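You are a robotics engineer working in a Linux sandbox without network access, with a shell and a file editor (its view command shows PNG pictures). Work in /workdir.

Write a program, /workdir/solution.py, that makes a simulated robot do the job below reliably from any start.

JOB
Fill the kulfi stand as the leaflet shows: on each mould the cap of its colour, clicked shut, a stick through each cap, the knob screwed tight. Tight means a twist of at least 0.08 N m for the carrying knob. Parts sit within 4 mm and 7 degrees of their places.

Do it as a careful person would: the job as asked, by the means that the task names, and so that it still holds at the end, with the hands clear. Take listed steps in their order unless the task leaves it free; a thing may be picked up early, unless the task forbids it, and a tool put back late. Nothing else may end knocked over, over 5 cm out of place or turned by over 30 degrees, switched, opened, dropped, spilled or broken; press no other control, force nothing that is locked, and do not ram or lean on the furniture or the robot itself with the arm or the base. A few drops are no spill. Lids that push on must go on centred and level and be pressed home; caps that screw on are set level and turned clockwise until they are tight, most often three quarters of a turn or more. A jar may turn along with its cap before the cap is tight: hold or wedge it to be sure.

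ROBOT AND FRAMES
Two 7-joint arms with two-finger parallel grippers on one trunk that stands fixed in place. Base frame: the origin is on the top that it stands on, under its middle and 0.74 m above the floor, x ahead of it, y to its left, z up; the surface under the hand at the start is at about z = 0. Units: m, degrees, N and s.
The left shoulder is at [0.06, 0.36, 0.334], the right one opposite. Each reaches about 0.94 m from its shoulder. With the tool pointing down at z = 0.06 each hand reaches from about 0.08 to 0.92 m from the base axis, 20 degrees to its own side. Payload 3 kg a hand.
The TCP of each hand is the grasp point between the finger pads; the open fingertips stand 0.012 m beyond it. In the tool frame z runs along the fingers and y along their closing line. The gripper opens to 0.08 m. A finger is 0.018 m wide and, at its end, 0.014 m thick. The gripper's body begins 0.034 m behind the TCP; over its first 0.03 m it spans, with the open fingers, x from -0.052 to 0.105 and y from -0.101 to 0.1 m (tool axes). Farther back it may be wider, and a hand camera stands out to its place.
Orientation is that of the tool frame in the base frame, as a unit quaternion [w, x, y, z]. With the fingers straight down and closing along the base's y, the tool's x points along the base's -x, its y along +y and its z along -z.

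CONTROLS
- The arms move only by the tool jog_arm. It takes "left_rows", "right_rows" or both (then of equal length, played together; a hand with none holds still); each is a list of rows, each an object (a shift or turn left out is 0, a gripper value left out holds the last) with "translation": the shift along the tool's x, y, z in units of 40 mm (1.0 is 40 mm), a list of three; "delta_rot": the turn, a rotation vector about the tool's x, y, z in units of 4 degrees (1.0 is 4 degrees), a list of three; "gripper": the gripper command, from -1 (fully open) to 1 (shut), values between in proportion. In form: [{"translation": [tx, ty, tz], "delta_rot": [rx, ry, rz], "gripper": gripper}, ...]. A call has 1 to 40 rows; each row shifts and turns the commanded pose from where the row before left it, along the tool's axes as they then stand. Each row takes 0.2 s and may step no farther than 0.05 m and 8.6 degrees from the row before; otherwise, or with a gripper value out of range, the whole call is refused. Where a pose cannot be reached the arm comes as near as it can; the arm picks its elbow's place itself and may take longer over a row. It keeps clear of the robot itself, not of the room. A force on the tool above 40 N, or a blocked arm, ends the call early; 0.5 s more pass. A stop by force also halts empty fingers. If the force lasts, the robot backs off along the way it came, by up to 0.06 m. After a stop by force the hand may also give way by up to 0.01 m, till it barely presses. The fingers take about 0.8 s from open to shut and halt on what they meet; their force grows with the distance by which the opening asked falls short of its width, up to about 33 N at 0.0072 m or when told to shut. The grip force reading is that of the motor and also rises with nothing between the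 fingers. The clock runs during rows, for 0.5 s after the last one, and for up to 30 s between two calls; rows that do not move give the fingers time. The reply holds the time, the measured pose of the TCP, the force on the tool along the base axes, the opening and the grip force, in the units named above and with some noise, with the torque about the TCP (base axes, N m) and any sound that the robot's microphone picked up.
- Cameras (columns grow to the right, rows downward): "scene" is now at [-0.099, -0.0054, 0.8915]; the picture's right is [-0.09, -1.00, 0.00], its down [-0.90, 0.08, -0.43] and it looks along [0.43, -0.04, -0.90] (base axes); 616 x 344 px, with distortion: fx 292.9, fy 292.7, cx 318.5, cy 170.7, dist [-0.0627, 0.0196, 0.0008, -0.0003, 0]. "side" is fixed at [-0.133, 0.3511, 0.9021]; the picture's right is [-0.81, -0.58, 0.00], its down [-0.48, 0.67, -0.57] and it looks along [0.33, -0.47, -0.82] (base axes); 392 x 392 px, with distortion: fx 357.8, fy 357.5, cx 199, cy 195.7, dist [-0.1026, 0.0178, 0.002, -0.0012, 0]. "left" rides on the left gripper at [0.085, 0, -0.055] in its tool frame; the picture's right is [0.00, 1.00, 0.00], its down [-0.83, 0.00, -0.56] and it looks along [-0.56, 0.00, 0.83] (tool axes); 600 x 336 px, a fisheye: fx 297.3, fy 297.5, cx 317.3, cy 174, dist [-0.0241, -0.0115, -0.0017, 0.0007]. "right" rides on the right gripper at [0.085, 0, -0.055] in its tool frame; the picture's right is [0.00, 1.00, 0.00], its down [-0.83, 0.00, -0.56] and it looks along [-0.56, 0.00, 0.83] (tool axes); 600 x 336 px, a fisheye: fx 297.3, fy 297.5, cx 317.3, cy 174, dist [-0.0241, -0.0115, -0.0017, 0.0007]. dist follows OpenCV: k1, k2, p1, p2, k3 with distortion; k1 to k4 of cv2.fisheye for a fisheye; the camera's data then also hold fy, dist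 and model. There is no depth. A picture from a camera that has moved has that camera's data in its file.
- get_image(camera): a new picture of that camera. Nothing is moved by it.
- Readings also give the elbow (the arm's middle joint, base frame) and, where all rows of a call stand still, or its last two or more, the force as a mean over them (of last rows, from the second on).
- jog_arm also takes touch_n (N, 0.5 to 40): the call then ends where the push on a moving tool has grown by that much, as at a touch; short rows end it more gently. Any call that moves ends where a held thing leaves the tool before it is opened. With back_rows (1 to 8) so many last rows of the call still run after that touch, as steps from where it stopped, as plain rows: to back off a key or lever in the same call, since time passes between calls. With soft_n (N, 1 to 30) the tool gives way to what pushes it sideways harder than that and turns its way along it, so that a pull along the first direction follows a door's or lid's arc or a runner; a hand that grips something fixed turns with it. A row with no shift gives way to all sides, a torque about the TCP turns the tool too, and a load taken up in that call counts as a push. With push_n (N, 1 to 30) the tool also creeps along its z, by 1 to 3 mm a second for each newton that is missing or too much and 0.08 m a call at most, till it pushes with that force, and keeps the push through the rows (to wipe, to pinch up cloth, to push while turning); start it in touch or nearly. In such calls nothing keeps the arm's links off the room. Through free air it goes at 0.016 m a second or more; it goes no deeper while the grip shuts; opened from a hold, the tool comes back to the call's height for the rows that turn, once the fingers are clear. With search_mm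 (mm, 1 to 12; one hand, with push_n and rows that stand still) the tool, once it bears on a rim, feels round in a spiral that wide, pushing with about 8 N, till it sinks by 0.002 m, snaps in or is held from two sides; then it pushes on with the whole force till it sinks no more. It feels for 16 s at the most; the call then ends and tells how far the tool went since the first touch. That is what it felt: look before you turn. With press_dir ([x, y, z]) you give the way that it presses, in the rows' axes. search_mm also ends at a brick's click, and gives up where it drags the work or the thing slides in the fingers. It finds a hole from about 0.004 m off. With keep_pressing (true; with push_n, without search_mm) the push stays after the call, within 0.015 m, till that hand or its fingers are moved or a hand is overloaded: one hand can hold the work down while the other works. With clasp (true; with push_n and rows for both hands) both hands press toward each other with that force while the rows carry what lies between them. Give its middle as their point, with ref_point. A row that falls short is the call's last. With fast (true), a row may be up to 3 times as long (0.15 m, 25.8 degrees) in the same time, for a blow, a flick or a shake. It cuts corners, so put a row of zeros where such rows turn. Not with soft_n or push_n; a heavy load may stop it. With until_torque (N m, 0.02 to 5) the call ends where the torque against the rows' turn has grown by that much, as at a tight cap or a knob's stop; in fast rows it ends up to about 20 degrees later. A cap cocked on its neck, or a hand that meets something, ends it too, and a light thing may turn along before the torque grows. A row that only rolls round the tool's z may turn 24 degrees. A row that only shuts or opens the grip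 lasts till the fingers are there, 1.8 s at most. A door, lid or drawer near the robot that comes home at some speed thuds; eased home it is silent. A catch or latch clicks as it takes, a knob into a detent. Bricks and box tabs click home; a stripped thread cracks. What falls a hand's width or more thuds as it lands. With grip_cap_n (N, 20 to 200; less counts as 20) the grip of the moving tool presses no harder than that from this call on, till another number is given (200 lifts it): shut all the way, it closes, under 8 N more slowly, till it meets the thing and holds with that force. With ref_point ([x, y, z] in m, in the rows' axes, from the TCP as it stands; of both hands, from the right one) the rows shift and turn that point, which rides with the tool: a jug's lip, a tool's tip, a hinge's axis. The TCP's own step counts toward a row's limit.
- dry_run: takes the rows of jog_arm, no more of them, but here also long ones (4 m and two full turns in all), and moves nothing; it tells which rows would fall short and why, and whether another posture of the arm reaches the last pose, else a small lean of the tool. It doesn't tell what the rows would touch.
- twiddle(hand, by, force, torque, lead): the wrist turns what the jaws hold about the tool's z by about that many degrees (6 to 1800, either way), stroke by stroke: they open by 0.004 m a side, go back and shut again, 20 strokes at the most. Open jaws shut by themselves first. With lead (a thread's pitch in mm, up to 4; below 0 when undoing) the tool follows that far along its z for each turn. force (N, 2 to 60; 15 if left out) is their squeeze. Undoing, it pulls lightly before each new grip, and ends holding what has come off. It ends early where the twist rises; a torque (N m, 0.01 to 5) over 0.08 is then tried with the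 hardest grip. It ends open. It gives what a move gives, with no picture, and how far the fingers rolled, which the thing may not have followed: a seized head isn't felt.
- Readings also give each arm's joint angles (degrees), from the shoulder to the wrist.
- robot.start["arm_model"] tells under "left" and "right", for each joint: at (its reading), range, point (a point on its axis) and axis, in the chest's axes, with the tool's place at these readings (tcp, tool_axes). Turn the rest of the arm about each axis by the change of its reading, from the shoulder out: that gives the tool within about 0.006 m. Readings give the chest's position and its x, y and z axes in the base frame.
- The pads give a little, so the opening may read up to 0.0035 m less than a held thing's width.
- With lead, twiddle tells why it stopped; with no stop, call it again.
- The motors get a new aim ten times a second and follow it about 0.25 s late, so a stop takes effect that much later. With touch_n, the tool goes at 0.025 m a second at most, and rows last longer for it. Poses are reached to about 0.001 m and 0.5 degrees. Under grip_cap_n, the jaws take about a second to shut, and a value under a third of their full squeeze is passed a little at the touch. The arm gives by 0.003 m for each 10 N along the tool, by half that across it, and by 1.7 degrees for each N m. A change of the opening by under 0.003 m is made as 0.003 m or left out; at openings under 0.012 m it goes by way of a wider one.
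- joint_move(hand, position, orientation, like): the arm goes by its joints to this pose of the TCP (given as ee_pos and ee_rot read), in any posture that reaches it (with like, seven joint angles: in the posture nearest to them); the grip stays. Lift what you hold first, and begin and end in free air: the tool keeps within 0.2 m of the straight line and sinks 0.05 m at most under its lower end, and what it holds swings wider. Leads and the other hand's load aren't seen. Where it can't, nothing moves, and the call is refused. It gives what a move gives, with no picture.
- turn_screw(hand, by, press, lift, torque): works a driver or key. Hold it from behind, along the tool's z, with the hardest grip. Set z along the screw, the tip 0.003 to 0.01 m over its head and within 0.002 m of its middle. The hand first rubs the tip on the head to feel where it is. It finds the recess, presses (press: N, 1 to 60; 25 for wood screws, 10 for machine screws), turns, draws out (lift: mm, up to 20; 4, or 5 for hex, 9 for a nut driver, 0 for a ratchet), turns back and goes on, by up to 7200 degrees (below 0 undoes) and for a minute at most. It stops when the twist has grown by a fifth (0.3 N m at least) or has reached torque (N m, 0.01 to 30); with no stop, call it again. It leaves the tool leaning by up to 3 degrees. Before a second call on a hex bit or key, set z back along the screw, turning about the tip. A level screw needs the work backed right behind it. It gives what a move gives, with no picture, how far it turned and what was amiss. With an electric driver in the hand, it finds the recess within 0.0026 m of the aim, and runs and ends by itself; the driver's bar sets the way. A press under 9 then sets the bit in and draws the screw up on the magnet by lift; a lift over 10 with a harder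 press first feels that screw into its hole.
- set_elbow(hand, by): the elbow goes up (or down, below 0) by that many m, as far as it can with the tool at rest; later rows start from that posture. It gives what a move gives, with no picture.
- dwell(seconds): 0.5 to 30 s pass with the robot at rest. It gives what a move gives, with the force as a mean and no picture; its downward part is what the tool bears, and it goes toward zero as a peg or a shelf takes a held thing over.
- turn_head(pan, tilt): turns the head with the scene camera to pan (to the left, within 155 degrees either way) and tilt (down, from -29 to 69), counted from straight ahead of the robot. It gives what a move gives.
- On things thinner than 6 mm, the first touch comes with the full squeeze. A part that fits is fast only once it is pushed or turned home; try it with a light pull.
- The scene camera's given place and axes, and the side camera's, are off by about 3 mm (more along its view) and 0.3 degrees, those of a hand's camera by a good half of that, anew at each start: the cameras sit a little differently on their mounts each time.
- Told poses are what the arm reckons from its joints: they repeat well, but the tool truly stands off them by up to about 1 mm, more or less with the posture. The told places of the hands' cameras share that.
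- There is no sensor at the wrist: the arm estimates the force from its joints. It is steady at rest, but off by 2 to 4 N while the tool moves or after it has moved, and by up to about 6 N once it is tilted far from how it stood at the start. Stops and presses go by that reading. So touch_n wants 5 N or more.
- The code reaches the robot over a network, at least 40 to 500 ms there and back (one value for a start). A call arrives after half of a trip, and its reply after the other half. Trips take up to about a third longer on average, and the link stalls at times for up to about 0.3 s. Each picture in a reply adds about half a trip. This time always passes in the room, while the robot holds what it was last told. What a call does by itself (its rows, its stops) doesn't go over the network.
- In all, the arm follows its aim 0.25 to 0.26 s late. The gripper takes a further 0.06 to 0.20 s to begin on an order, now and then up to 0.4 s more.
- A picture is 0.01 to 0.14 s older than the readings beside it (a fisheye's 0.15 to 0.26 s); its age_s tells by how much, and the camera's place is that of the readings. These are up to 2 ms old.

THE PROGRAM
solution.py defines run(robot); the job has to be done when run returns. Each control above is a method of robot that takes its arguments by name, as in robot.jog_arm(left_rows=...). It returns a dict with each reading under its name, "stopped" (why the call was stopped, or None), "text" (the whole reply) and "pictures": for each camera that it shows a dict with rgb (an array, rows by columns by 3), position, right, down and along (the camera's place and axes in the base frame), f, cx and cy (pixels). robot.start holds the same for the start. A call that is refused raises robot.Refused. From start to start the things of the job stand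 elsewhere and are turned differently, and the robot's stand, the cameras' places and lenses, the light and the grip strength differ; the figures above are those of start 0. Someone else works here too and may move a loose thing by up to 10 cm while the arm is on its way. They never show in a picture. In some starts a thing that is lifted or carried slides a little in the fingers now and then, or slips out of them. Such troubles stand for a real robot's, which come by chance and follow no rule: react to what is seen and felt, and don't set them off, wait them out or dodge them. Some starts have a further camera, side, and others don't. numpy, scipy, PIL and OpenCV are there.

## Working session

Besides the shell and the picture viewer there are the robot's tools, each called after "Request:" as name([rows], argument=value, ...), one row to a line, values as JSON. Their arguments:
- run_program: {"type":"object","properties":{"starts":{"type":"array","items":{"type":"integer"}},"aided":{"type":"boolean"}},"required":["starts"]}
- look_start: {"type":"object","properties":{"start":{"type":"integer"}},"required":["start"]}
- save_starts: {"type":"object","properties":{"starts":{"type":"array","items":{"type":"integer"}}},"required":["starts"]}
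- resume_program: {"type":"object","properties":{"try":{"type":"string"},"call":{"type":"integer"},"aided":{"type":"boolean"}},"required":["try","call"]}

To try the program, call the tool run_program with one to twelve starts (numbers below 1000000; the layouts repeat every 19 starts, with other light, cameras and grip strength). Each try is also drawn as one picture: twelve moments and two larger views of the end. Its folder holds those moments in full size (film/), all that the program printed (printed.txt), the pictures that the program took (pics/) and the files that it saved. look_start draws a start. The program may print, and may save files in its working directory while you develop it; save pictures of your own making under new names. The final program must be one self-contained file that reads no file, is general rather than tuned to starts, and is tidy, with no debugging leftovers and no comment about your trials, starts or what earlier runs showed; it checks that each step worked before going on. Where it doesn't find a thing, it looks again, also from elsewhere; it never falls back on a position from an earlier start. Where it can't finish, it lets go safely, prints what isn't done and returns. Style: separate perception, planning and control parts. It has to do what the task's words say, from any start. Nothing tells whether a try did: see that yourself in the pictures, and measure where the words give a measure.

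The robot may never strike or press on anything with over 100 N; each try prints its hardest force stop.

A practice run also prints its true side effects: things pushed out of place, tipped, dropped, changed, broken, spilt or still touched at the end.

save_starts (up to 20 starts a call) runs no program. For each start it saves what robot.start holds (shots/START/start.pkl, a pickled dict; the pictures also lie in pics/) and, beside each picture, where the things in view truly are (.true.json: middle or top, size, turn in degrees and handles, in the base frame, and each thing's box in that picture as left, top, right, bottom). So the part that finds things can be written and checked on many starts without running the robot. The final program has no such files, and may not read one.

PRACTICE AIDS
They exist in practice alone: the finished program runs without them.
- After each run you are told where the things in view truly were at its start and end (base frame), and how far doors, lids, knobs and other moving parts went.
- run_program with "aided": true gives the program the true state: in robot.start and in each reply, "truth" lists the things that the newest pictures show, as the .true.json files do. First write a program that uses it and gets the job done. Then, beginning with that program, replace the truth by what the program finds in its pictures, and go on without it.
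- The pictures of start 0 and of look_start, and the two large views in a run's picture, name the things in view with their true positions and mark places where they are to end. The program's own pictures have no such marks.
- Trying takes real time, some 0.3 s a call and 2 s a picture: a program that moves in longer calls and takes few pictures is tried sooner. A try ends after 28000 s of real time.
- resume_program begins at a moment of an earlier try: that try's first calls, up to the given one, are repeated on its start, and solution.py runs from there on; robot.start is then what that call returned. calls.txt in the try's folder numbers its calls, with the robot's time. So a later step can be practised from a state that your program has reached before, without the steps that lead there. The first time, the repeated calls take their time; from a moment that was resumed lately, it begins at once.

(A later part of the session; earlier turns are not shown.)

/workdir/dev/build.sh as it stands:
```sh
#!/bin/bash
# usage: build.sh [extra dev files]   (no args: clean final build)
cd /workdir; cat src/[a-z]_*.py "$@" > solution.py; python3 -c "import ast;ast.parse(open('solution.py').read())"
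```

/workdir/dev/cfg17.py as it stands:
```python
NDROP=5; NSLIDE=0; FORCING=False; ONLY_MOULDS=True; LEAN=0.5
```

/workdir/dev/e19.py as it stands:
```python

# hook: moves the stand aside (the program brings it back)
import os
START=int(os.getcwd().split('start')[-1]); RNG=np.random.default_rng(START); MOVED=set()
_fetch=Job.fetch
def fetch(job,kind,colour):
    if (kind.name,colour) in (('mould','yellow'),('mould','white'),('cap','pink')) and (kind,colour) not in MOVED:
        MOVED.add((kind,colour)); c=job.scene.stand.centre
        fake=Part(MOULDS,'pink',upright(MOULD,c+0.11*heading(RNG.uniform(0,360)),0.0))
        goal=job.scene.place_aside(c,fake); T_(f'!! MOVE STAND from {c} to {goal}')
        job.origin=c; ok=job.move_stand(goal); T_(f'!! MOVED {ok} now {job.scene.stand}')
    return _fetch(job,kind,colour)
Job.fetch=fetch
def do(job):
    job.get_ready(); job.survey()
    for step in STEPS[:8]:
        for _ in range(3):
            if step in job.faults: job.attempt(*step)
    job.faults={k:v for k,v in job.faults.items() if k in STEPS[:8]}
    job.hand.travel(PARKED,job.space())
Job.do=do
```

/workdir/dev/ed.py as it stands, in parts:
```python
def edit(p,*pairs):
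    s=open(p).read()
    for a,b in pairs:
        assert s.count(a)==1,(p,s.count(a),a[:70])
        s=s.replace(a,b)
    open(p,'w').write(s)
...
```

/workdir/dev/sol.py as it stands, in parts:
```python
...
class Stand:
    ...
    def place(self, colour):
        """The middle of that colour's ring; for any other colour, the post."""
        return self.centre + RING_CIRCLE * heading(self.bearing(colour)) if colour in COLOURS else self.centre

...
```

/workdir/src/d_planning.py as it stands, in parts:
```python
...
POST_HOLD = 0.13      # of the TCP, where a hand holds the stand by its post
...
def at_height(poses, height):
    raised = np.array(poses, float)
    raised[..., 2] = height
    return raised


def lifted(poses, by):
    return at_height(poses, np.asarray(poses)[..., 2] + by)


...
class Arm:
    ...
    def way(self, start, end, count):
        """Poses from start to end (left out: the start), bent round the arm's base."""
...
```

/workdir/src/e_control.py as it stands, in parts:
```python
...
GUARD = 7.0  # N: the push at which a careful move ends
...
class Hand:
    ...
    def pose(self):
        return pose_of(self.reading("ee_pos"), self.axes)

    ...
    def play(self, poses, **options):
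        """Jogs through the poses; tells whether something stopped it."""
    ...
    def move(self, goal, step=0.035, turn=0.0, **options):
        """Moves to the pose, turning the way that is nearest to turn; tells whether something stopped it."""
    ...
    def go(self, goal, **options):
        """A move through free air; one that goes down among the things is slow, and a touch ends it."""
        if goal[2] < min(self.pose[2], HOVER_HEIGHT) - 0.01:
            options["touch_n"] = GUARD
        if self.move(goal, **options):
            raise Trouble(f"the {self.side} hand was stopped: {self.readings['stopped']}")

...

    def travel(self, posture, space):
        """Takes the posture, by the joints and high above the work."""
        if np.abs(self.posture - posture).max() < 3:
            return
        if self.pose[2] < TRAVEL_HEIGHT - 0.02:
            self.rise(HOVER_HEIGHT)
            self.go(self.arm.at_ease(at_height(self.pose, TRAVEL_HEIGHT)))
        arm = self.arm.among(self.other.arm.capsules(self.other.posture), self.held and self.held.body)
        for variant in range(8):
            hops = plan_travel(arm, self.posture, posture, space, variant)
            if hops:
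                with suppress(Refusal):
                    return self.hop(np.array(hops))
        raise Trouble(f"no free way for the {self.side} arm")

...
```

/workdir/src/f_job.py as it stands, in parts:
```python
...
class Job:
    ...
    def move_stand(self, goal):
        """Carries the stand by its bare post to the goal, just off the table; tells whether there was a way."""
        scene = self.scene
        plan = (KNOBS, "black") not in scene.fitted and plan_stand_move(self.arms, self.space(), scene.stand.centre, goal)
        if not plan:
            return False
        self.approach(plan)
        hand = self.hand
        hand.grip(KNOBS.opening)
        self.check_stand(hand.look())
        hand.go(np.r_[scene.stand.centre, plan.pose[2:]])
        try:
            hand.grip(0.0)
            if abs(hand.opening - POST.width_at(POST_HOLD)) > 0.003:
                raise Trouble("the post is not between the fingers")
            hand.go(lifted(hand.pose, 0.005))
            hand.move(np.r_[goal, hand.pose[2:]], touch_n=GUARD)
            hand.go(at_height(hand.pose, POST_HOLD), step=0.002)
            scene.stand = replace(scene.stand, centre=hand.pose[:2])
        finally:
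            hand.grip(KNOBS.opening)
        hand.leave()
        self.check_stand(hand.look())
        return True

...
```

Request:
run_program(starts=[0,7,12], aided=true)

```text
start 0: the program ran to its end; ended at 713 s after 444 calls; force stops 0; side effects: none; picture: runs/050_start0/film.png
truly, at the start (base frame, m): kulfi stand middle [0.342, -0.079, 0.074], turned -169.0 degrees; mango mould middle [0.303, 0.115, 0.048], turned -90.0 degrees; bamboo stick middle [0.426, -0.292, 0.074], turned -83.0 degrees; pista mould middle [0.443, 0.275, 0.048], turned -90.0 degrees; bamboo stick middle [0.432, -0.341, 0.074], turned -83.0 degrees; rose mould middle [0.378, 0.185, 0.048], turned -90.0 degrees; bamboo stick middle [0.439, -0.391, 0.074], turned -83.0 degrees; malai mould middle [0.448, 0.115, 0.048], turned 121.0 degrees; bamboo stick middle [0.445, -0.441, 0.074], turned -83.0 degrees; jamun mould middle [0.164, 0.201, 0.044], turned 107.0 degrees; bamboo stick middle [0.451, -0.49, 0.074], turned -83.0 degrees; yellow mould cap middle [0.337, -0.384, 0.016], turned -83.0 degrees; green mould cap middle [0.248, -0.4, 0.016], turned -83.0 degrees; pink mould cap middle [0.331, -0.299, 0.016], turned -83.0 degrees; white mould cap middle [0.243, -0.315, 0.016], turned -83.0 degrees; purple mould cap middle [0.264, -0.483, 0.016], turned -83.0 degrees
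truly, at the end (base frame, m): kulfi stand middle [0.342, -0.078, 0.074], turned -165.0 degrees; mango mould middle [0.278, -0.075, 0.056], turned -94.0 degrees; bamboo stick middle [0.426, -0.292, 0.074], turned -83.0 degrees; pista mould middle [0.319, -0.138, 0.056], turned -82.0 degrees; bamboo stick middle [0.432, -0.342, 0.074], turned -83.0 degrees; rose mould middle [0.392, -0.119, 0.056], turned -85.0 degrees; bamboo stick middle [0.439, -0.391, 0.074], turned -83.0 degrees; malai mould middle [0.397, -0.043, 0.056], turned 123.0 degrees; bamboo stick middle [0.445, -0.441, 0.074], turned -83.0 degrees; jamun mould middle [0.327, -0.016, 0.056], turned -134.0 degrees; bamboo stick middle [0.451, -0.49, 0.074], turned -83.0 degrees; yellow mould cap middle [0.278, -0.075, 0.102], turned -51.0 degrees; green mould cap middle [0.319, -0.138, 0.102], turned 166.0 degrees; pink mould cap middle [0.392, -0.119, 0.102], turned 107.0 degrees; white mould cap middle [0.243, -0.315, 0.016], turned -83.0 degrees; purple mould cap middle [0.264, -0.483, 0.016], turned -83.0 degrees
pink cap: the left hand fell short of its aim; looking again
pink cap: the left hand fell short of its aim; looking again

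start 7: the program ran to its end; ended at 757 s after 431 calls; force stops 0; side effects: none; picture: runs/050_start7/film.png
truly, at the start (base frame, m): kulfi stand middle [0.341, 0.105, 0.074], turned -25.0 degrees; mango mould middle [0.28, 0.324, 0.048], turned -92.0 degrees; bamboo stick middle [0.436, -0.098, 0.074], turned -91.0 degrees; pista mould middle [0.427, 0.478, 0.048], turned -92.0 degrees; bamboo stick middle [0.435, -0.148, 0.074], turned -91.0 degrees; rose mould middle [0.358, 0.391, 0.048], turned -92.0 degrees; bamboo stick middle [0.434, -0.198, 0.074], turned -91.0 degrees; malai mould middle [0.469, 0.291, 0.048], turned -45.0 degrees; bamboo stick middle [0.432, -0.248, 0.074], turned -91.0 degrees; jamun mould middle [0.324, 0.457, 0.048], turned 138.0 degrees; bamboo stick middle [0.431, -0.298, 0.074], turned -91.0 degrees; yellow mould cap middle [0.334, -0.176, 0.016], turned -91.0 degrees; green mould cap middle [0.244, -0.178, 0.016], turned -91.0 degrees; pink mould cap middle [0.341, -0.091, 0.016], turned -91.0 degrees; white mould cap middle [0.251, -0.093, 0.016], turned -91.0 degrees; purple mould cap middle [0.247, -0.263, 0.016], turned -91.0 degrees
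truly, at the end (base frame, m): kulfi stand middle [0.341, 0.107, 0.074], turned -20.0 degrees; mango mould middle [0.277, 0.11, 0.056], turned 102.0 degrees; bamboo stick middle [0.436, -0.098, 0.074], turned -91.0 degrees; pista mould middle [0.319, 0.047, 0.056], turned -94.0 degrees; bamboo stick middle [0.435, -0.148, 0.074], turned -91.0 degrees; rose mould middle [0.391, 0.068, 0.056], turned -114.0 degrees; bamboo stick middle [0.434, -0.198, 0.074], turned -91.0 degrees; malai mould middle [0.394, 0.144, 0.056], turned -46.0 degrees; bamboo stick middle [0.432, -0.248, 0.074], turned -91.0 degrees; jamun mould middle [0.323, 0.169, 0.056], turned -28.0 degrees; bamboo stick middle [0.431, -0.298, 0.074], turned -91.0 degrees; yellow mould cap middle [0.277, 0.11, 0.102], turned -137.0 degrees; green mould cap middle [0.319, 0.047, 0.102], turned 135.0 degrees; pink mould cap middle [0.391, 0.068, 0.102], turned -64.0 degrees; white mould cap middle [0.251, -0.093, 0.016], turned -91.0 degrees; purple mould cap middle [0.247, -0.263, 0.016], turned -91.0 degrees
pink cap: the right hand fell short of its aim; looking again

start 12: the program ran to its end; ended at 665 s after 412 calls; force stops 0; side effects: none; picture: runs/050_start12/film.png
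truly, at the start (base frame, m): kulfi stand middle [0.34, 0.064, 0.074], turned -70.0 degrees; mango mould middle [0.303, 0.265, 0.048], turned -90.0 degrees; bamboo stick middle [0.423, -0.142, 0.074], turned -91.0 degrees; pista mould middle [0.443, 0.425, 0.048], turned -90.0 degrees; bamboo stick middle [0.422, -0.192, 0.074], turned -91.0 degrees; rose mould middle [0.378, 0.335, 0.048], turned -90.0 degrees; bamboo stick middle [0.422, -0.242, 0.074], turned -91.0 degrees; malai mould middle [0.463, 0.255, 0.048], turned -90.0 degrees; bamboo stick middle [0.421, -0.292, 0.074], turned -91.0 degrees; jamun mould middle [0.321, 0.473, 0.048], turned -13.0 degrees; bamboo stick middle [0.421, -0.342, 0.074], turned -91.0 degrees; yellow mould cap middle [0.322, -0.221, 0.016], turned -91.0 degrees; green mould cap middle [0.232, -0.225, 0.016], turned -91.0 degrees; pink mould cap middle [0.328, -0.136, 0.016], turned -91.0 degrees; white mould cap middle [0.238, -0.14, 0.016], turned -91.0 degrees; purple mould cap middle [0.236, -0.31, 0.016], turned -91.0 degrees
truly, at the end (base frame, m): kulfi stand middle [0.341, 0.062, 0.074], turned -73.0 degrees; mango mould middle [0.28, 0.043, 0.056], turned -119.0 degrees; bamboo stick middle [0.423, -0.142, 0.074], turned -91.0 degrees; pista mould middle [0.34, -0.003, 0.056], turned 177.0 degrees; bamboo stick middle [0.422, -0.192, 0.074], turned -91.0 degrees; rose mould middle [0.402, 0.041, 0.056], turned -94.0 degrees; bamboo stick middle [0.422, -0.242, 0.074], turned -91.0 degrees; malai mould middle [0.38, 0.114, 0.056], turned -92.0 degrees; bamboo stick middle [0.421, -0.292, 0.074], turned -91.0 degrees; jamun mould middle [0.304, 0.114, 0.056], turned 81.0 degrees; bamboo stick middle [0.421, -0.342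, 0.074], turned -91.0 degrees; yellow mould cap middle [0.28, 0.043, 0.102], turned -109.0 degrees; green mould cap middle [0.34, -0.003, 0.102], turned 144.0 degrees; pink mould cap middle [0.402, 0.041, 0.102], turned -50.0 degrees; white mould cap middle [0.238, -0.14, 0.016], turned -91.0 degrees; purple mould cap middle [0.236, -0.31, 0.016], turned -91.0 degrees
pink cap: the right hand fell short of its aim; looking again
```

```bash
cd /workdir && for s in 0 7 12; do echo "--- $s"; grep -n -E '!!|kulfi' runs/050_start$s/trace.txt | cut -c1-200; done; grep -n -A45 'MOVE STAND' runs/050_start0/trace.txt | tail -50 | cut -c1-260
```

```text
--- 0
14:!! joint_move was refused: it found no way there; nothing moved
26:!! MOVE STAND from [ 0.34 -0.08] to [ 0.364 -0.046]
45:      truth: kulfi stand [0.342, -0.079, 0.074] -> [0.366, -0.047, 0.074] tilt 0 yaw -169.0
47:!! MOVED True now Stand(centre=array([ 0.3656, -0.0475]), angle=np.float64(172.79519657591385))
64:      truth: kulfi stand [0.366, -0.047, 0.074] -> [0.341, -0.081, 0.074] tilt 0 yaw -169.0
208:!! MOVE STAND from [ 0.341  -0.0797] to [ 0.352 -0.12 ]
228:      truth: kulfi stand [0.341, -0.081, 0.074] -> [0.353, -0.119, 0.074] tilt 0 yaw -167.0
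233:!! MOVED True now Stand(centre=array([ 0.3525, -0.1189]), angle=np.float64(174.6357748218414))
250:      truth: kulfi stand [0.353, -0.119, 0.074] -> [0.342, -0.079, 0.074] tilt 0 yaw -166.0
468:!! MOVE STAND from [ 0.3429 -0.0789] to [ 0.302 -0.088]
481:!! the left hand fell short of its aim
514:!! the left hand fell short of its aim
--- 7
15:!! joint_move was refused: it found no way there; nothing moved
27:!! MOVE STAND from [0.34  0.104] to [0.364 0.138]
43:      truth: kulfi stand [0.341, 0.105, 0.074] -> [0.364, 0.139, 0.074] tilt 0 yaw -24.0
45:!! MOVED True now Stand(centre=array([0.3642, 0.1384]), angle=np.float64(173.86097702682216))
62:      truth: kulfi stand [0.364, 0.139, 0.074] -> [0.34, 0.106, 0.074] tilt 0 yaw -23.0
214:!! MOVE STAND from [0.3402 0.1064] to [0.306 0.13 ]
235:      truth: kulfi stand [0.34, 0.106, 0.074] -> [0.308, 0.13, 0.074] tilt 0 yaw -23.0
240:!! MOVED True now Stand(centre=array([0.3074, 0.1299]), angle=np.float64(175.10356826987746))
257:      truth: kulfi stand [0.308, 0.13, 0.074] -> [0.34, 0.107, 0.074] tilt 0 yaw -21.0
467:!! MOVE STAND from [0.3406 0.1069] to [0.332 0.148]
483:!! the right hand fell short of its aim
--- 12
14:!! joint_move was refused: it found no way there; nothing moved
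26:!! MOVE STAND from [0.34  0.062] to [0.352 0.022]
42:      truth: kulfi stand [0.34, 0.064, 0.074] -> [0.351, 0.021, 0.074] tilt 0 yaw -71.0
44:!! MOVED True now Stand(centre=array([0.3521, 0.02  ]), angle=np.float64(198.98632696446572))
61:      truth: kulfi stand [0.351, 0.021, 0.074] -> [0.341, 0.063, 0.074] tilt 0 yaw -71.0
202:!! MOVE STAND from [0.3402 0.0637] to [0.302 0.08 ]
219:      truth: kulfi stand [0.341, 0.063, 0.074] -> [0.302, 0.081, 0.074] tilt 0 yaw -72.0
224:!! MOVED True now Stand(centre=array([0.3029, 0.0803]), angle=np.float64(198.08571464171246))
241:      truth: kulfi stand [0.302, 0.081, 0.074] -> [0.342, 0.063, 0.074] tilt 0 yaw -72.0
431:!! MOVE STAND from [0.3425 0.0627] to [0.328 0.024]
446:!! the right hand fell short of its aim
251-      truth: mango mould [0.289, -0.114, 0.056] -> [0.277, -0.075, 0.056] tilt 0 yaw -94.0
252-      truth: pista mould [0.328, -0.179, 0.056] -> [0.318, -0.139, 0.056] tilt 0 yaw -82.0
253-      truth: rose mould [0.402, -0.162, 0.056] -> [0.392, -0.12, 0.056] tilt 0 yaw -85.0
--
468:!! MOVE STAND from [ 0.3429 -0.0789] to [ 0.302 -0.088]
469-332 t528.8 l jog t_rows=3 [ 0.3186 -0.1398  0.3101] [68.2 -0.5] F[ 0.7 -0.2 -0.6] w0.0229 q[-15,37,90,115,-40,71,-202]  
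470-333 t531.4 l joi  [ 0.2719 -0.1287  0.2269] [131.4  -7.3] F[ 1.1 -1.3 -0.2] w0.0229 q[11,20,61,119,-27,66,-141] 0.2 
471-334 t533.6 l joi  [ 0.2696 -0.1226  0.2711] [-157.2   10.5] F[ 0.6 -0.2 -0.6] w0.0229 q[33,4,37,123,-15,61,-80] 4.7 
472-335 t537.7 l joi  [ 0.3425 -0.079   0.31  ] [-0.   0.2] F[ 1.5 -0.2  0. ] w0.0229 q[52,-3,6,125,0,58,57] 5.9 
473-336 t538.9 l jog t_rows=3 [ 0.3428 -0.0785  0.2197] [-0.   0.2] F[ 1.8  0.2 -0.8] w0.0229 q[51,4,6,131,0,45,58]  
474-337 t540.0 l jog t_rows=1 [ 0.3428 -0.0783  0.2195] [-0.   0.2] F[ 1.9  0.2 -0.7] w0.054 q[51,4,6,131,-1,45,58]  
475-   picture 54 pink-cap move_stand<fetch
476-      fit track_stand n19 r10 support 0.47 foot [ 0.342  -0.0791  0.    ] moved [-0.9 -0.2  0. ] turn [0. 0. 0.]
477-340 t545.8 l jog t_rows=3 ouch_n=7.0 [ 0.3423 -0.0788  0.1296] [-0.   0.2] F[ 1.1 -0.2 -1.5] w0.054 q[56,15,2,133,0,32,58]  
478-341 t547.2 l jog t_rows=1 [ 0.3423 -0.0785  0.1297] [-0.1  0.2] F[ 0.9  1.1 -0.7] w0.0115 q[56,15,2,133,0,32,58]  
479-342 t548.0 l jog t_rows=1 [ 0.3422 -0.0784  0.1297] [-0.1  0.2] F[  3.6  -3.4 -13.9] w0.0115 q[56,15,2,133,0,32,58]  
480-343 t548.8 l jog t_rows=1 [ 0.3412 -0.0771  0.1311] [-0.   0.5] F[  1.1  -0.2 -23.5] w0.0115 q[56,14,2,133,-1,33,58]  
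481-!! the left hand fell short of its aim
482-344 t551.3 l jog t_rows=1 [ 0.3424 -0.0784  0.1292] [-0.1 -0. ] F[ 1.2 -0.3  0.1] w0.0544 q[56,15,2,133,-1,32,58]  
483-345 t552.5 l jog t_rows=3 [ 0.3422 -0.0785  0.2307] [-0.1 -0. ] F[ 1.6 -0.3 -1.8] w0.0544 q[55,3,2,131,0,46,57]  
484-346 t553.2 l jog t_rows=1 [ 0.3426 -0.0787  0.2197] [-0.1 -0. ] F[ 1.  -0.9 -0.6] w0.0544 q[55,4,2,131,0,44,57]  
485-347 t554.5 l jog t_rows=3 [ 0.343  -0.079   0.3096] [-0.1 -0. ] F[ 1.3 -0.2 -1.4] w0.0544 q[54,-3,3,126,0,57,57]  
486-348 t555.9 l joi  [0.3502 0.12   0.3199] [ 0.  28.8] F[ 1.1 -0.2 -1.7] w0.0544 q[36,-14,-3,134,14,85,28] 0.4 
487-   picture 55 pink-cap survey<attempt
488-351 t558.8 l joi  [0.2499 0.2599 0.3198] [ 0. 29.] F[ 1.4  0.  -1.1] w0.0544 q[11,-43,7,157,12,95,13] 0.2 
489-   picture 56 pink-cap survey<attempt
490-354 t561.6 l joi  [0.3502 0.3806 0.3197] [-19.8  29.1] F[ 0.3 -0.5 -1.1] w0.0544 q[-12,-28,13,146,-4,89,-21] 0.7 
491-   picture 57 pink-cap survey<attempt
492-357 t564.8 l joi  [0.2403 0.3359 0.5099] [-44.   -2.7] F[ 1.8  0.5 -1.7] w0.0544 q[1,-54,-10,136,16,117,-41] 0.7 
493-358 t567.4 l joi  [0.2091 0.793  0.3858] [18.3 -8. ] F[ 2.8 -0.1 -0.3] w0.0544 q[-1,-24,-70,118,1,85,-46] 1.0 
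494-359 t570.2 r joi  [ 0.3503 -0.3798  0.3204] [-0.1 29. ] F[ 2.  -0.6  3. ] w0.064 q[-4,-26,1,144,-1,90,-3] 0.6 
495-   picture 58 pink-cap survey<attempt
496-362 t572.8 r joi  [ 0.2498 -0.2601  0.3196] [-0.  28.8] F[ 2.4 -1.7  1.6] w0.064 q[13,-43,5,157,11,94,14] 0.3 
497-   picture 59 pink-cap survey<attempt
498-365 t575.8 r joi  [ 0.35   -0.1199  0.3195] [-0. 29.] F[ 0.5 -1.5  3.2] w0.064 q[31,-14,1,134,15,85,27] 1.4 
499-   picture 60 pink-cap survey<attempt
500-   survey: Stand(centre=array([ 0.34, -0.08]), angle=np.float64(176.0)) white-cap[ 0.24  -0.316] pink-cap[ 0.328 -0.3  ] purple-cap[ 0.26  -0.484] bamboo-stick[ 0.422 -0.294] bamboo-stick[ 0.442 -0.442] bamboo-stick[ 0.428 -0.342] bamboo-stick[ 0.434 -0.39
501-== pink-cap
502-368 t584.3 r joi  [ 0.4593 -0.4688  0.3909] [-11.1  12.6] F[-0.4  0.9  0.9] w0.064 q[13,-19,-32,126,8,85,-10] 2.5 
503-369 t586.9 r joi  [ 0.2107 -0.7923  0.3857] [-18.4  -7.9] F[-1.2  0.5  0.3] w0.064 q[0,-24,-70,118,1,85,-46] 0.8 
504-370 t589.5 l joi  [0.2705 0.3907 0.5153] [-25.2 -13.7] F[ 1.7  1.8 -0.6] w0.0544 q[5,-64,-18,141,8,99,-24] 0.5 
505-371 t592.4 l joi  [ 0.34   -0.0806  0.3095] [-0.1  0.1] F[0.1 0.3 0.6] w0.0544 q[56,-3,2,126,0,58,57] 2.0 
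506-372 t593.6 l jog t_rows=3 [ 0.34   -0.08    0.2199] [-0.1  0.1] F[ 1.2 -0.4 -0.8] w0.0544 q[55,4,3,131,0,45,58]  
507-373 t594.4 l jog t_rows=1 [ 0.34   -0.0799  0.2203] [-0.1  0.1] F[ 1.2 -0.4 -0.9] w0.0544 q[55,4,3,131,0,45,58]  
508-   picture 61 pink-cap move_stand<put_stand_back
509-      fit track_stand n19 r10 support 0.46 foot [ 0.3422 -0.0789  0.    ] moved [2.2 1.1 0. ] turn [0.  0.  0.5]
510-376 t600.2 l jog t_rows=3 ouch_n=7.0 [ 0.3418 -0.0789  0.13  ] [-0.1  0.1] F[ 1.5 -0.8 -0.5] w0.0544 q[54,15,3,133,-1,32,58]  
511-377 t601.6 l jog t_rows=1 [ 0.3415 -0.078   0.13  ] [-0.1  0.1] F[ 0.6  2.2 -0.2] w0.0115 q[54,15,3,133,-1,32,58]  
512-378 t602.4 l jog t_rows=1 [ 0.3414 -0.0779  0.13  ] [-0.1  0.1] F[  3.6  -4.3 -12.5] w0.0115 q[54,15,3,133,-1,32,58]  
513-379 t603.1 l jog t_rows=1 [ 0.3407 -0.0765  0.1311] [-0.1  0.3] F[  0.1  -0.4 -22.8] w0.0115 q[54,14,3,133,-1,33,58]  
```

```bash
cd /workdir && sed -n '26,64p;214,226p' runs/050_start0/trace.txt | grep -v -E 'fit |picture|truth' | cut -c1-170; sed -n '476,486p' runs/050_start7/trace.txt | cut -c1-170
```

```text
!! MOVE STAND from [ 0.34 -0.08] to [ 0.364 -0.046]
30 t45.2 r joi  [ 0.4866 -0.4752  0.4125] [-11.9  12.5] F[0.  2.6 0. ] w0.0799 q[18,-15,-36,119,8,88,-8] 1.0 
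31 t47.1 r joi  [ 0.2085 -0.7933  0.3856] [-18.3  -8.2] F[ 0.8  1.3 -1.7] w0.0799 q[0,-25,-70,118,0,85,-45] 0.3 
32 t49.8 l joi  [0.2708 0.3907 0.5151] [-24.7 -13.4] F[ 1.   1.2 -0.9] w0.0799 q[5,-64,-18,140,8,100,-24] 0.6 
33 t52.5 l joi  [ 0.3403 -0.0807  0.3099] [-0.2 -0.1] F[ 0.4 -0.2 -0.5] w0.0799 q[54,-3,3,126,0,57,57] 3.5 
34 t53.7 l jog t_rows=3 [ 0.3402 -0.0796  0.2196] [-0.2 -0. ] F[ 0.3 -0.3  0. ] w0.0799 q[53,4,4,131,0,44,58]  
35 t54.9 l jog t_rows=1 [ 0.3401 -0.0798  0.2201] [-0.2 -0. ] F[ 0.4 -0.3 -0.3] w0.054 q[53,4,4,131,0,44,58]  
38 t60.7 l jog t_rows=3 ouch_n=7.0 [ 0.3413 -0.0794  0.13  ] [-0.2 -0. ] F[-1.  -0.9  0.7] w0.054 q[53,15,4,133,-2,32,58]  
39 t61.9 l jog t_rows=1 [ 0.3414 -0.0787  0.1299] [-0.2 -0. ] F[-1.5  2.   1.2] w0.0118 q[53,15,4,133,-2,32,58]  
40 t62.6 l jog t_rows=1 [ 0.3411 -0.0784  0.1299] [-0.2  0.1] F[  0.7  -3.1 -11. ] w0.0118 q[53,15,4,133,-2,32,58]  
41 t63.4 l jog t_rows=1 [ 0.3412 -0.0786  0.1335] [-0.2  0.1] F[ -0.4   0.  -18.7] w0.0118 q[53,14,4,133,-2,32,58]  
42 t65.8 l jog t_rows=2 ouch_n=7.0 [ 0.3638 -0.0459  0.1386] [-0.2  0.1] F[  0.7   0.  -18.9] w0.0118 q[50,12,3,136,-1,32,54]  
43 t66.7 l jog t_rows=1 ouch_n=7.0 [ 0.3643 -0.0464  0.1336] [-0.2  0.1] F[ -0.2  -1.3 -19. ] w0.0118 q[50,12,3,136,-1,31,54]  
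44 t67.9 l jog t_rows=3 [ 0.365  -0.0467  0.13  ] [-0.2  0.1] F[  0.6  -1.1 -17.8] w0.0118 q[50,13,3,136,-1,31,54]  
45 t69.1 l jog t_rows=1 [ 0.3651 -0.0468  0.1303] [-0.2 -0.1] F[ 0.1 -0.5  0.2] w0.0536 q[50,13,3,136,-2,31,54]  
46 t70.3 l jog t_rows=3 [ 0.3649 -0.0472  0.2197] [-0.3 -0.2] F[ 0.4 -0.1 -1.1] w0.0536 q[50,2,4,134,-1,44,54]  
!! MOVED True now Stand(centre=array([ 0.3656, -0.0475]), angle=np.float64(172.79519657591385))
49 t73.9 l jog t_rows=3 [ 0.3651 -0.048   0.3099] [-0.2 -0.2] F[-0.3 -0.6 -0.2] w0.0536 q[49,-5,4,128,0,57,53]  
50 t74.7 l joi  [ 0.3653 -0.0473  0.3102] [-0.2 -0.2] F[-0.2 -0.6 -0.2] w0.0536 q[49,-5,4,128,0,57,53] 4.6 
51 t75.9 l jog t_rows=3 [ 0.3654 -0.0475  0.2199] [-0.2 -0.2] F[-0.1 -0.3  1.1] w0.0536 q[48,2,5,134,-1,44,54]  
52 t76.7 l jog t_rows=1 [ 0.3653 -0.0473  0.2201] [-0.3 -0.2] F[-0.2 -0.3  0.9] w0.0536 q[48,2,5,134,-1,44,54]  
55 t82.6 l jog t_rows=3 ouch_n=7.0 [ 0.3653 -0.0475  0.13  ] [-0.3 -0.2] F[ 0.5  0.3 -0.1] w0.0536 q[52,13,2,136,-1,31,54]  
56 t84.0 l jog t_rows=1 [ 0.3652 -0.0469  0.1299] [-0.   0.3] F[-0.4  1.7  0.3] w0.0118 q[51,13,2,136,-1,32,54]  
57 t84.8 l jog t_rows=1 [ 0.365  -0.0465  0.1299] [0.1 0.3] F[  2.7  -2.9 -11.9] w0.0118 q[51,13,2,136,-1,32,54]  
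58 t85.5 l jog t_rows=1 [ 0.3658 -0.0463  0.1339] [0.1 0.3] F[  0.6  -0.8 -18.7] w0.0118 q[51,12,2,136,0,32,53]  
59 t87.8 l jog t_rows=2 ouch_n=7.0 [ 0.3398 -0.0797  0.1383] [0.1 0.3] F[ -0.6   0.3 -19. ] w0.0118 q[54,14,4,133,-1,33,58]  
60 t88.8 l jog t_rows=1 ouch_n=7.0 [ 0.3401 -0.0804  0.1341] [0.1 0.5] F[  0.2  -0.7 -19.1] w0.0118 q[54,14,4,133,-1,33,58]  
61 t89.9 l jog t_rows=3 [ 0.34   -0.0807  0.13  ] [0.1 0.5] F[ -0.5  -0.7 -18. ] w0.0118 q[54,15,4,133,-1,32,58]  
62 t91.3 l jog t_rows=1 [ 0.3405 -0.0809  0.13  ] [0.1 0.6] F[0.  0.3 0.1] w0.054 q[54,15,4,133,-1,33,58]  
63 t92.5 l jog t_rows=3 [ 0.3405 -0.0814  0.221 ] [-0.   0.5] F[-1.  -1.4 -1.6] w0.054 q[53,4,4,131,0,45,58]  
162 t253.4 l jog t_rows=3 [ 0.3409 -0.0795  0.2204] [-119.7    0. ] F[ 1.2 -0.7 -1.1] w0.054 q[56,4,1,131,0,44,-62]  
163 t254.9 l jog t_rows=1 [ 0.3408 -0.0793  0.2196] [-119.7    0. ] F[ 1.3 -1.1 -0.8] w0.054 q[56,4,1,131,0,44,-62]  
166 t260.8 l jog t_rows=3 ouch_n=7.0 [ 0.3404 -0.0803  0.1298] [-119.7   -0.2] F[ 0.  -0.3  0.1] w0.054 q[56,15,2,133,-1,32,-62]  
167 t262.2 l jog t_rows=1 [ 0.3407 -0.0805  0.1299] [-119.9   -0.1] F[ 2.1 -0.8  0.2] w0.0118 q[56,15,2,133,-1,32,-62]  
168 t263.0 l jog t_rows=1 [ 0.3406 -0.0801  0.1299] [-119.8    0.1] F[  3.3  -3.3 -10.2] w0.0118 q[56,15,2,133,-1,32,-62]  
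169 t263.8 l jog t_rows=1 [ 0.3399 -0.0792  0.1316] [-119.8    0.2] F[  0.8  -0.8 -20.7] w0.0118 q[56,14,2,133,-1,33,-62]  
170 t266.1 l jog t_rows=2 ouch_n=7.0 [ 0.353  -0.1219  0.1403] [-119.7   -0.2] F[  0.   0. -22.] w0.0115 q[59,19,0,125,0,36,-61]  
171 t267.0 l jog t_rows=1 ouch_n=7.0 [ 0.3524 -0.1198  0.1314] [-120.3    0.1] F[  0.9  -0.7 -20.5] w0.0115 q[59,20,0,125,0,36,-62]  
172 t267.8 l jog t_rows=1 [ 0.3524 -0.1193  0.1311] [-120.3   -0.1] F[  1.3   0.7 -17.2] w0.0115 q[58,20,0,125,0,35,-62]  
173 t269.8 l jog t_rows=1 [ 0.3526 -0.1195  0.1314] [-120.3   -0.1] F[ 0.7 -1.1  0.2] w0.0536 q[59,20,0,125,0,35,-62]  
174 t271.0 l jog t_rows=3 [ 0.3522 -0.1196  0.2202] [-120.3   -0.1] F[ 0.8 -0.3 -1.5] w0.0536 q[58,10,1,123,0,47,-61]  
341 t609.9 r jog t_rows=1 [0.3406 0.1069 0.2209] [149.9   0. ] F[-1.5 -1.   0.5] w0.0541 q[58,8,1,126,0,46,-91]  
   picture 54 pink-cap move_stand<fetch
      fit track_stand n19 r10 support 0.39 foot [0.3397 0.1072 0.    ] moved [-0.9  0.4  0. ] turn [ 0.   0.  -0.2]
344 t616.0 r jog t_rows=3 ouch_n=7.0 [0.3398 0.1068 0.1299] [149.9   0. ] F[ 0.5 -1.4  0.6] w0.0541 q[57,18,2,128,-1,34,-90]  
345 t617.3 r jog t_rows=1 [0.3397 0.1067 0.13  ] [149.9   0. ] F[ 0.3 -1.9  0.8] w0.0117 q[57,18,2,129,-1,34,-90]  
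346 t618.1 r jog t_rows=1 [0.3396 0.1066 0.13  ] [149.7   0. ] F[  2.5   2.5 -10.7] w0.0117 q[57,18,2,129,-1,34,-90]  
347 t619.0 r jog t_rows=1 [0.3387 0.105  0.1311] [149.9   0. ] F[ -0.1  -1.6 -23.1] w0.0117 q[57,17,2,129,-1,35,-90]  
!! the right hand fell short of its aim
348 t621.6 r jog t_rows=1 [0.34   0.1064 0.13  ] [149.7   0.1] F[-0.2 -1.1  0. ] w0.0541 q[57,18,2,129,-1,33,-90]  
349 t622.9 r jog t_rows=3 [0.3402 0.107  0.23  ] [149.7   0.1] F[ 0.7 -1.5 -0.1] w0.0541 q[56,7,3,126,0,47,-90]  
350 t623.7 r jog t_rows=1 [0.3399 0.1064 0.2198] [149.7   0.1] F[ 0.1 -1.8  1.1] w0.0541 q[56,8,3,127,-1,46,-90]  
```

```bash
cd /workdir && grep -n "def way" -A12 src/d_planning.py && python3 - <<'E'
import sys; sys.path.insert(0,'dev')
from ed import edit
edit('src/f_job.py',("""            hand.go(lifted(hand.pose, 0.005))
            hand.move(np.r_[goal, hand.pose[2:]], touch_n=GUARD)
            hand.go(at_height(hand.pose, POST_HOLD), step=0.002)
""","""            hand.heave(goal)
"""))
edit('src/e_control.py',("""    def travel(self, posture, space):
""","""    def heave(self, place):
        \"\"\"Takes a heavy thing, under which the arm sags, just off the table and sets it down at the place.\"\"\"
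        start = self.pose
        raised = lifted(start, 0.012)
        self.play(self.arm.way(start, raised, 4))
        self.play(self.arm.way(raised, np.r_[place, raised[2:]], 8), touch_n=GUARD)
        self.play(self.arm.way(self.pose, at_height(self.pose, start[2]), 4))

    def travel(self, posture, space):
"""))
E
sed -i "s/(('mould','yellow'),('mould','white'),('cap','pink'))/(('mould','green'),('cap','green'))/; s/STEPS\[:8\]/STEPS[:7]/g" dev/e19.py; dev/build.sh dev/harness.py dev/e19.py
```

```text
62:def way_up(poses, sidestep, height):
63-    """The corners of the way from a grasp up to the height: straight, or with a step aside close over the grasp."""
64-    height = np.maximum(height, poses[..., 2] + WELL_OVER)
65-    if not sidestep.any():
66-        return [at_height(poses, height)]
67-    aside = lifted(poses, CLOSE_OVER) + np.r_[sidestep, 0, 0, 0]
68-    return [lifted(poses, CLOSE_OVER), aside, at_height(aside, height)]
69-
70-
71-def distance_to_segment(points, start, end):
72-    span = end - start
73-    share = np.clip(((points - start) * span).sum(-1) / (span ** 2).sum(-1), 0, 1)
74-    return np.linalg.norm(points - start - share[..., None] * span, axis=-1)
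--
187:    def way(self, start, end, count):
188-        """Poses from start to end (left out: the start), bent round the arm's base."""
189-        def polar(poses):
190-            flat = poses[..., :2] - self.base[:2]
191-            return np.concatenate([np.linalg.norm(flat, axis=-1)[..., None],
192-                                   np.arctan2(flat[..., 1:], flat[..., :1]), poses[..., 2:]], -1)
193-
194-        share = np.linspace(0, 1, count + 1)[1:].reshape(-1, *[1] * np.ndim(start))
195-        way = polar(start) + share * (polar(end) - polar(start))
196-        way[..., :2] = self.base[:2] + way[..., :1] * np.stack([np.cos(way[..., 1]), np.sin(way[..., 1])], -1)
197-        return way
198-
199-    def at_ease(self, poses):
```

Request:
run_program(starts=[3,16], aided=true)

```text
start 3: the program ran to its end; ended at 512 s after 313 calls; force stops 0; side effects: none; picture: runs/051_start3/film.png
truly, at the start (base frame, m): kulfi stand middle [0.401, -0.057, 0.074], turned -78.0 degrees; mango mould middle [0.288, 0.137, 0.048], turned -87.0 degrees; bamboo stick middle [0.459, -0.258, 0.074], turned -88.0 degrees; pista mould middle [0.419, 0.304, 0.048], turned -87.0 degrees; bamboo stick middle [0.461, -0.308, 0.074], turned -88.0 degrees; rose mould middle [0.359, 0.211, 0.048], turned -87.0 degrees; bamboo stick middle [0.462, -0.358, 0.074], turned -88.0 degrees; malai mould middle [0.425, 0.135, 0.048], turned -46.0 degrees; bamboo stick middle [0.464, -0.408, 0.074], turned -88.0 degrees; jamun mould middle [0.289, 0.252, 0.048], turned -43.0 degrees; bamboo stick middle [0.465, -0.458, 0.074], turned -88.0 degrees; yellow mould cap middle [0.362, -0.341, 0.016], turned -88.0 degrees; green mould cap middle [0.272, -0.349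, 0.016], turned -88.0 degrees; pink mould cap middle [0.364, -0.256, 0.016], turned -88.0 degrees; white mould cap middle [0.274, -0.264, 0.016], turned -88.0 degrees; purple mould cap middle [0.279, -0.434, 0.016], turned -88.0 degrees
truly, at the end (base frame, m): kulfi stand middle [0.399, -0.058, 0.074], turned -77.0 degrees; mango mould middle [0.337, -0.073, 0.056], turned -89.0 degrees; bamboo stick middle [0.459, -0.258, 0.074], turned -88.0 degrees; pista mould middle [0.395, -0.123, 0.056], turned -93.0 degrees; bamboo stick middle [0.461, -0.308, 0.074], turned -88.0 degrees; rose mould middle [0.458, -0.083, 0.056], turned -79.0 degrees; bamboo stick middle [0.462, -0.358, 0.074], turned -88.0 degrees; malai mould middle [0.441, -0.009, 0.056], turned -42.0 degrees; bamboo stick middle [0.464, -0.408, 0.074], turned -88.0 degrees; jamun mould middle [0.366, -0.004, 0.056], turned -111.0 degrees; bamboo stick middle [0.465, -0.458, 0.074], turned -88.0 degrees; yellow mould cap middle [0.337, -0.073, 0.102], turned -110.0 degrees; green mould cap middle [0.395, -0.123, 0.102], turned -157.0 degrees; pink mould cap middle [0.364, -0.256, 0.016], turned -88.0 degrees; white mould cap middle [0.274, -0.264, 0.016], turned -88.0 degrees; purple mould cap middle [0.279, -0.434, 0.016], turned -88.0 degrees

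start 16: the program ran to its end; ended at 592 s after 350 calls; force stops 0; side effects: none; picture: runs/051_start16/film.png
truly, at the start (base frame, m): kulfi stand middle [0.352, 0.122, 0.074], turned -4.0 degrees; mango mould middle [0.283, 0.31, 0.048], turned -90.0 degrees; bamboo stick middle [0.422, -0.08, 0.074], turned -84.0 degrees; pista mould middle [0.422, 0.471, 0.048], turned -90.0 degrees; bamboo stick middle [0.427, -0.13, 0.074], turned -84.0 degrees; rose mould middle [0.358, 0.38, 0.048], turned -90.0 degrees; bamboo stick middle [0.432, -0.179, 0.074], turned -84.0 degrees; malai mould middle [0.4, 0.322, 0.048], turned -95.0 degrees; bamboo stick middle [0.438, -0.229, 0.074], turned -84.0 degrees; jamun mould middle [0.265, 0.429, 0.048], turned -41.0 degrees; bamboo stick middle [0.443, -0.279, 0.074], turned -84.0 degrees; yellow mould cap middle [0.331, -0.17, 0.016], turned -84.0 degrees; green mould cap middle [0.242, -0.184, 0.016], turned -84.0 degrees; pink mould cap middle [0.327, -0.085, 0.016], turned -84.0 degrees; white mould cap middle [0.238, -0.099, 0.016], turned -84.0 degrees; purple mould cap middle [0.256, -0.268, 0.016], turned -84.0 degrees
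truly, at the end (base frame, m): kulfi stand middle [0.354, 0.12, 0.074], turned -7.0 degrees; mango mould middle [0.291, 0.108, 0.056], turned -109.0 degrees; bamboo stick middle [0.422, -0.08, 0.074], turned -84.0 degrees; pista mould middle [0.346, 0.057, 0.056], turned -53.0 degrees; bamboo stick middle [0.427, -0.13, 0.074], turned -84.0 degrees; rose mould middle [0.412, 0.092, 0.056], turned -110.0 degrees; bamboo stick middle [0.433, -0.18, 0.074], turned -84.0 degrees; malai mould middle [0.398, 0.167, 0.056], turned -99.0 degrees; bamboo stick middle [0.438, -0.229, 0.074], turned -84.0 degrees; jamun mould middle [0.324, 0.177, 0.056], turned 120.0 degrees; bamboo stick middle [0.443, -0.279, 0.074], turned -84.0 degrees; yellow mould cap middle [0.291, 0.108, 0.102], turned -37.0 degrees; green mould cap middle [0.346, 0.057, 0.102], turned 133.0 degrees; pink mould cap middle [0.327, -0.085, 0.016], turned -84.0 degrees; white mould cap middle [0.238, -0.099, 0.016], turned -84.0 degrees; purple mould cap middle [0.256, -0.268, 0.016], turned -84.0 degrees
```

```bash
cd /workdir && for s in 3 16; do echo "--- $s"; grep -E '!!|kulfi|w0.011[3-9]' runs/051_start$s/trace.txt | cut -c1-125 | tail -26; done
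```

```text
--- 3
!! joint_move was refused: it found no way there; nothing moved
!! MOVE STAND from [ 0.4013 -0.0573] to [ 0.366 -0.08 ]
68 t107.4 l jog t_rows=1 [ 0.4013 -0.0565  0.1298] [-120.3    0.2] F[ 1.3  0.5 -0.6] w0.0116 q[49,17,2,130,-1,33,-69]  
69 t109.0 l jog t_rows=4 [ 0.4007 -0.057   0.1426] [-120.3    0.3] F[  1.8  -1.3 -17. ] w0.0116 q[49,15,2,130,-1,35,-69]  
70 t111.5 l jog t_rows=8 ouch_n=7.0 [ 0.366  -0.0804  0.1414] [-120.3    0.2] F[  0.    0.8 -20.5] w0.0116 q[52,15,3,130,-2,3
71 t112.9 l jog t_rows=4 [ 0.3656 -0.0807  0.1299] [-120.1    0.3] F[ -1.    1.8 -16.4] w0.0116 q[52,17,4,130,-2,33,-63]  
      truth: kulfi stand [0.401, -0.057, 0.074] -> [0.365, -0.081, 0.074] tilt 0 yaw -78.0
!! MOVED True now Stand(centre=array([ 0.3653, -0.0802]), angle=np.float64(191.77437557802637))
83 t129.3 l jog t_rows=1 [ 0.3654 -0.0806  0.1298] [-120.3   -0.2] F[ 1.3 -0.8  1.6] w0.0116 q[54,17,1,130,0,33,-65]  
84 t130.9 l jog t_rows=4 [ 0.3654 -0.0811  0.143 ] [-120.3   -0.1] F[  0.    0.  -18.4] w0.0116 q[54,15,1,130,0,35,-65]  
85 t133.2 l jog t_rows=8 ouch_n=7.0 [ 0.4006 -0.057   0.1409] [-120.3   -0.1] F[ -2.2  -1.1 -19.6] w0.0116 q[51,16,0,130,0,35
86 t134.6 l jog t_rows=4 [ 0.4002 -0.0562  0.1295] [-120.3   -0.1] F[ -0.8   1.6 -14.1] w0.0116 q[51,17,0,130,0,33,-70]  
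      truth: kulfi stand [0.365, -0.081, 0.074] -> [0.4, -0.057, 0.074] tilt 0 yaw -78.0
!! MOVE STAND from [ 0.4001 -0.0579] to [ 0.388 -0.098]
253 t414.3 l jog t_rows=1 [ 0.4    -0.0571  0.1306] [-30.1   0.3] F[1.  2.  1.3] w0.0116 q[69,18,-17,130,9,34,14]  
254 t415.7 l jog t_rows=4 [ 0.4    -0.0563  0.1349] [-30.    0.3] F[ -0.7   0.3 -22.8] w0.0116 q[69,17,-17,130,9,35,14]  
255 t418.1 l jog t_rows=8 ouch_n=7.0 [ 0.3877 -0.0975  0.143 ] [-30.1   0.2] F[  1.3   0.  -23.2] w0.0116 q[73,20,-19,124,10,
256 t419.5 l jog t_rows=4 [ 0.387  -0.0971  0.131 ] [-30.1   0.2] F[ -0.2  -0.8 -21.4] w0.0116 q[73,21,-18,124,11,36,17]  
      truth: kulfi stand [0.4, -0.057, 0.074] -> [0.387, -0.097, 0.074] tilt 0 yaw -77.0
!! MOVED True now Stand(centre=array([ 0.3865, -0.0972]), angle=np.float64(192.48531990610743))
268 t436.8 l jog t_rows=1 [ 0.3867 -0.0968  0.1301] [-30.1  -0.1] F[ 0.6  1.4 -1.5] w0.0116 q[53,20,2,125,-2,35,25]  
269 t438.4 l jog t_rows=4 [ 0.3861 -0.0958  0.1344] [-30.1   0.2] F[ -1.   -0.1 -23.7] w0.0116 q[52,19,2,125,-1,36,25]  
270 t440.6 l jog t_rows=8 ouch_n=7.0 [ 0.3997 -0.0575  0.1418] [-30.3  -0. ] F[ -2.    0.5 -23.5] w0.0116 q[50,15,1,130,-1,35
271 t442.0 l jog t_rows=4 [ 0.3992 -0.0579  0.1302] [-30.3   0.1] F[  0.2   0.7 -22.2] w0.0116 q[50,17,1,130,-1,33,21]  
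      truth: kulfi stand [0.387, -0.097, 0.074] -> [0.399, -0.058, 0.074] tilt 0 yaw -77.0
--- 16
!! joint_move was refused: it found no way there; nothing moved
!! MOVE STAND from [0.3529 0.1213] to [0.392 0.136]
68 t108.6 r jog t_rows=1 [0.3519 0.1217 0.13  ] [149.9  -0.3] F[ 1.2 -3.   1.1] w0.0119 q[59,20,0,125,0,35,-91]  
69 t110.2 r jog t_rows=4 [0.3513 0.1208 0.141 ] [149.9  -0.1] F[  0.1  -2.6 -17.7] w0.0119 q[58,19,0,124,0,37,-91]  
70 t112.5 r jog t_rows=8 ouch_n=7.0 [0.3914 0.1353 0.1417] [149.9  -0.1] F[ -0.3  -0.8 -19. ] w0.0119 q[56,23,0,117,0,40,-94]
71 t113.9 r jog t_rows=4 [0.3915 0.1347 0.1304] [149.9  -0.1] F[  1.4  -1.9 -16.2] w0.0119 q[56,24,0,118,0,38,-94]  
      truth: kulfi stand [0.352, 0.122, 0.074] -> [0.391, 0.135, 0.074] tilt 0 yaw -5.0
!! MOVED True now Stand(centre=array([0.3915, 0.1361]), angle=np.float64(193.3529203697377))
83 t131.2 r jog t_rows=1 [0.3907 0.1353 0.1302] [149.9  -0.1] F[-2.8 -5.3  1.8] w0.0119 q[55,24,2,117,-1,38,-93]  
84 t132.8 r jog t_rows=4 [0.3902 0.1353 0.1433] [149.9  -0.1] F[  0.2   0.1 -16. ] w0.0119 q[55,23,2,118,-1,40,-93]  
85 t135.0 r jog t_rows=8 ouch_n=7.0 [0.353  0.1209 0.1419] [149.9  -0.1] F[  0.3  -2.5 -19.1] w0.0119 q[56,19,3,124,-1,37,-90
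86 t136.4 r jog t_rows=4 [0.3527 0.1207 0.1305] [149.9  -0.1] F[  0.3   0.4 -20. ] w0.0119 q[56,20,3,125,-2,35,-90]  
      truth: kulfi stand [0.391, 0.135, 0.074] -> [0.353, 0.12, 0.074] tilt 0 yaw -5.0
!! MOVE STAND from [0.3543 0.1204] to [0.392 0.102]
284 t482.1 r jog t_rows=1 [0.3534 0.1203 0.1302] [149.9  -0.2] F[-1.6 -4.   1.6] w0.0119 q[59,20,-1,125,1,36,-92]  
285 t483.5 r jog t_rows=4 [0.3533 0.12   0.1341] [149.9  -0.2] F[  1.3  -0.9 -23.3] w0.0119 q[59,19,-1,125,1,36,-92]  
286 t485.8 r jog t_rows=8 ouch_n=7.0 [0.3919 0.1011 0.1413] [149.9  -0.2] F[  1.8   0.4 -21.9] w0.0116 q[56,19,-1,123,1,37,-9
287 t487.2 r jog t_rows=4 [0.3914 0.1008 0.1308] [149.9  -0.2] F[  1.2  -0.7 -20.6] w0.0116 q[56,20,-1,124,1,36,-96]  
      truth: kulfi stand [0.353, 0.12, 0.074] -> [0.391, 0.101, 0.074] tilt 0 yaw -6.0
!! MOVED True now Stand(centre=array([0.3918, 0.1011]), angle=np.float64(191.8080457061536))
299 t503.9 r jog t_rows=1 [0.3916 0.1007 0.13  ] [149.9  -0.2] F[-0.7 -1.5  1.3] w0.0119 q[55,21,-1,124,1,36,-96]  
300 t505.4 r jog t_rows=4 [0.3903 0.0996 0.1334] [149.9  -0.2] F[  0.2   0.1 -23.4] w0.0116 q[55,20,0,124,1,36,-96]  
301 t507.6 r jog t_rows=8 ouch_n=7.0 [0.3543 0.1199 0.1416] [149.9  -0.2] F[  0.4  -1.9 -22.9] w0.0116 q[57,19,1,125,0,37,-91
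302 t509.1 r jog t_rows=4 [0.3535 0.1203 0.1304] [149.9  -0.2] F[  1.7   0.2 -22.9] w0.0116 q[57,20,1,125,0,35,-91]  
      truth: kulfi stand [0.391, 0.101, 0.074] -> [0.354, 0.12, 0.074] tilt 0 yaw -7.0
```

```bash
cd /workdir && cp -r src src_051 && echo "NDROP=3; NSLIDE=0; FORCING=False; ONLY_MOULDS=True; LEAN=0.7" > dev/cfg17.py && dev/build.sh dev/harness.py dev/cfg17.py dev/e17.py
```

```text
(no output)
```

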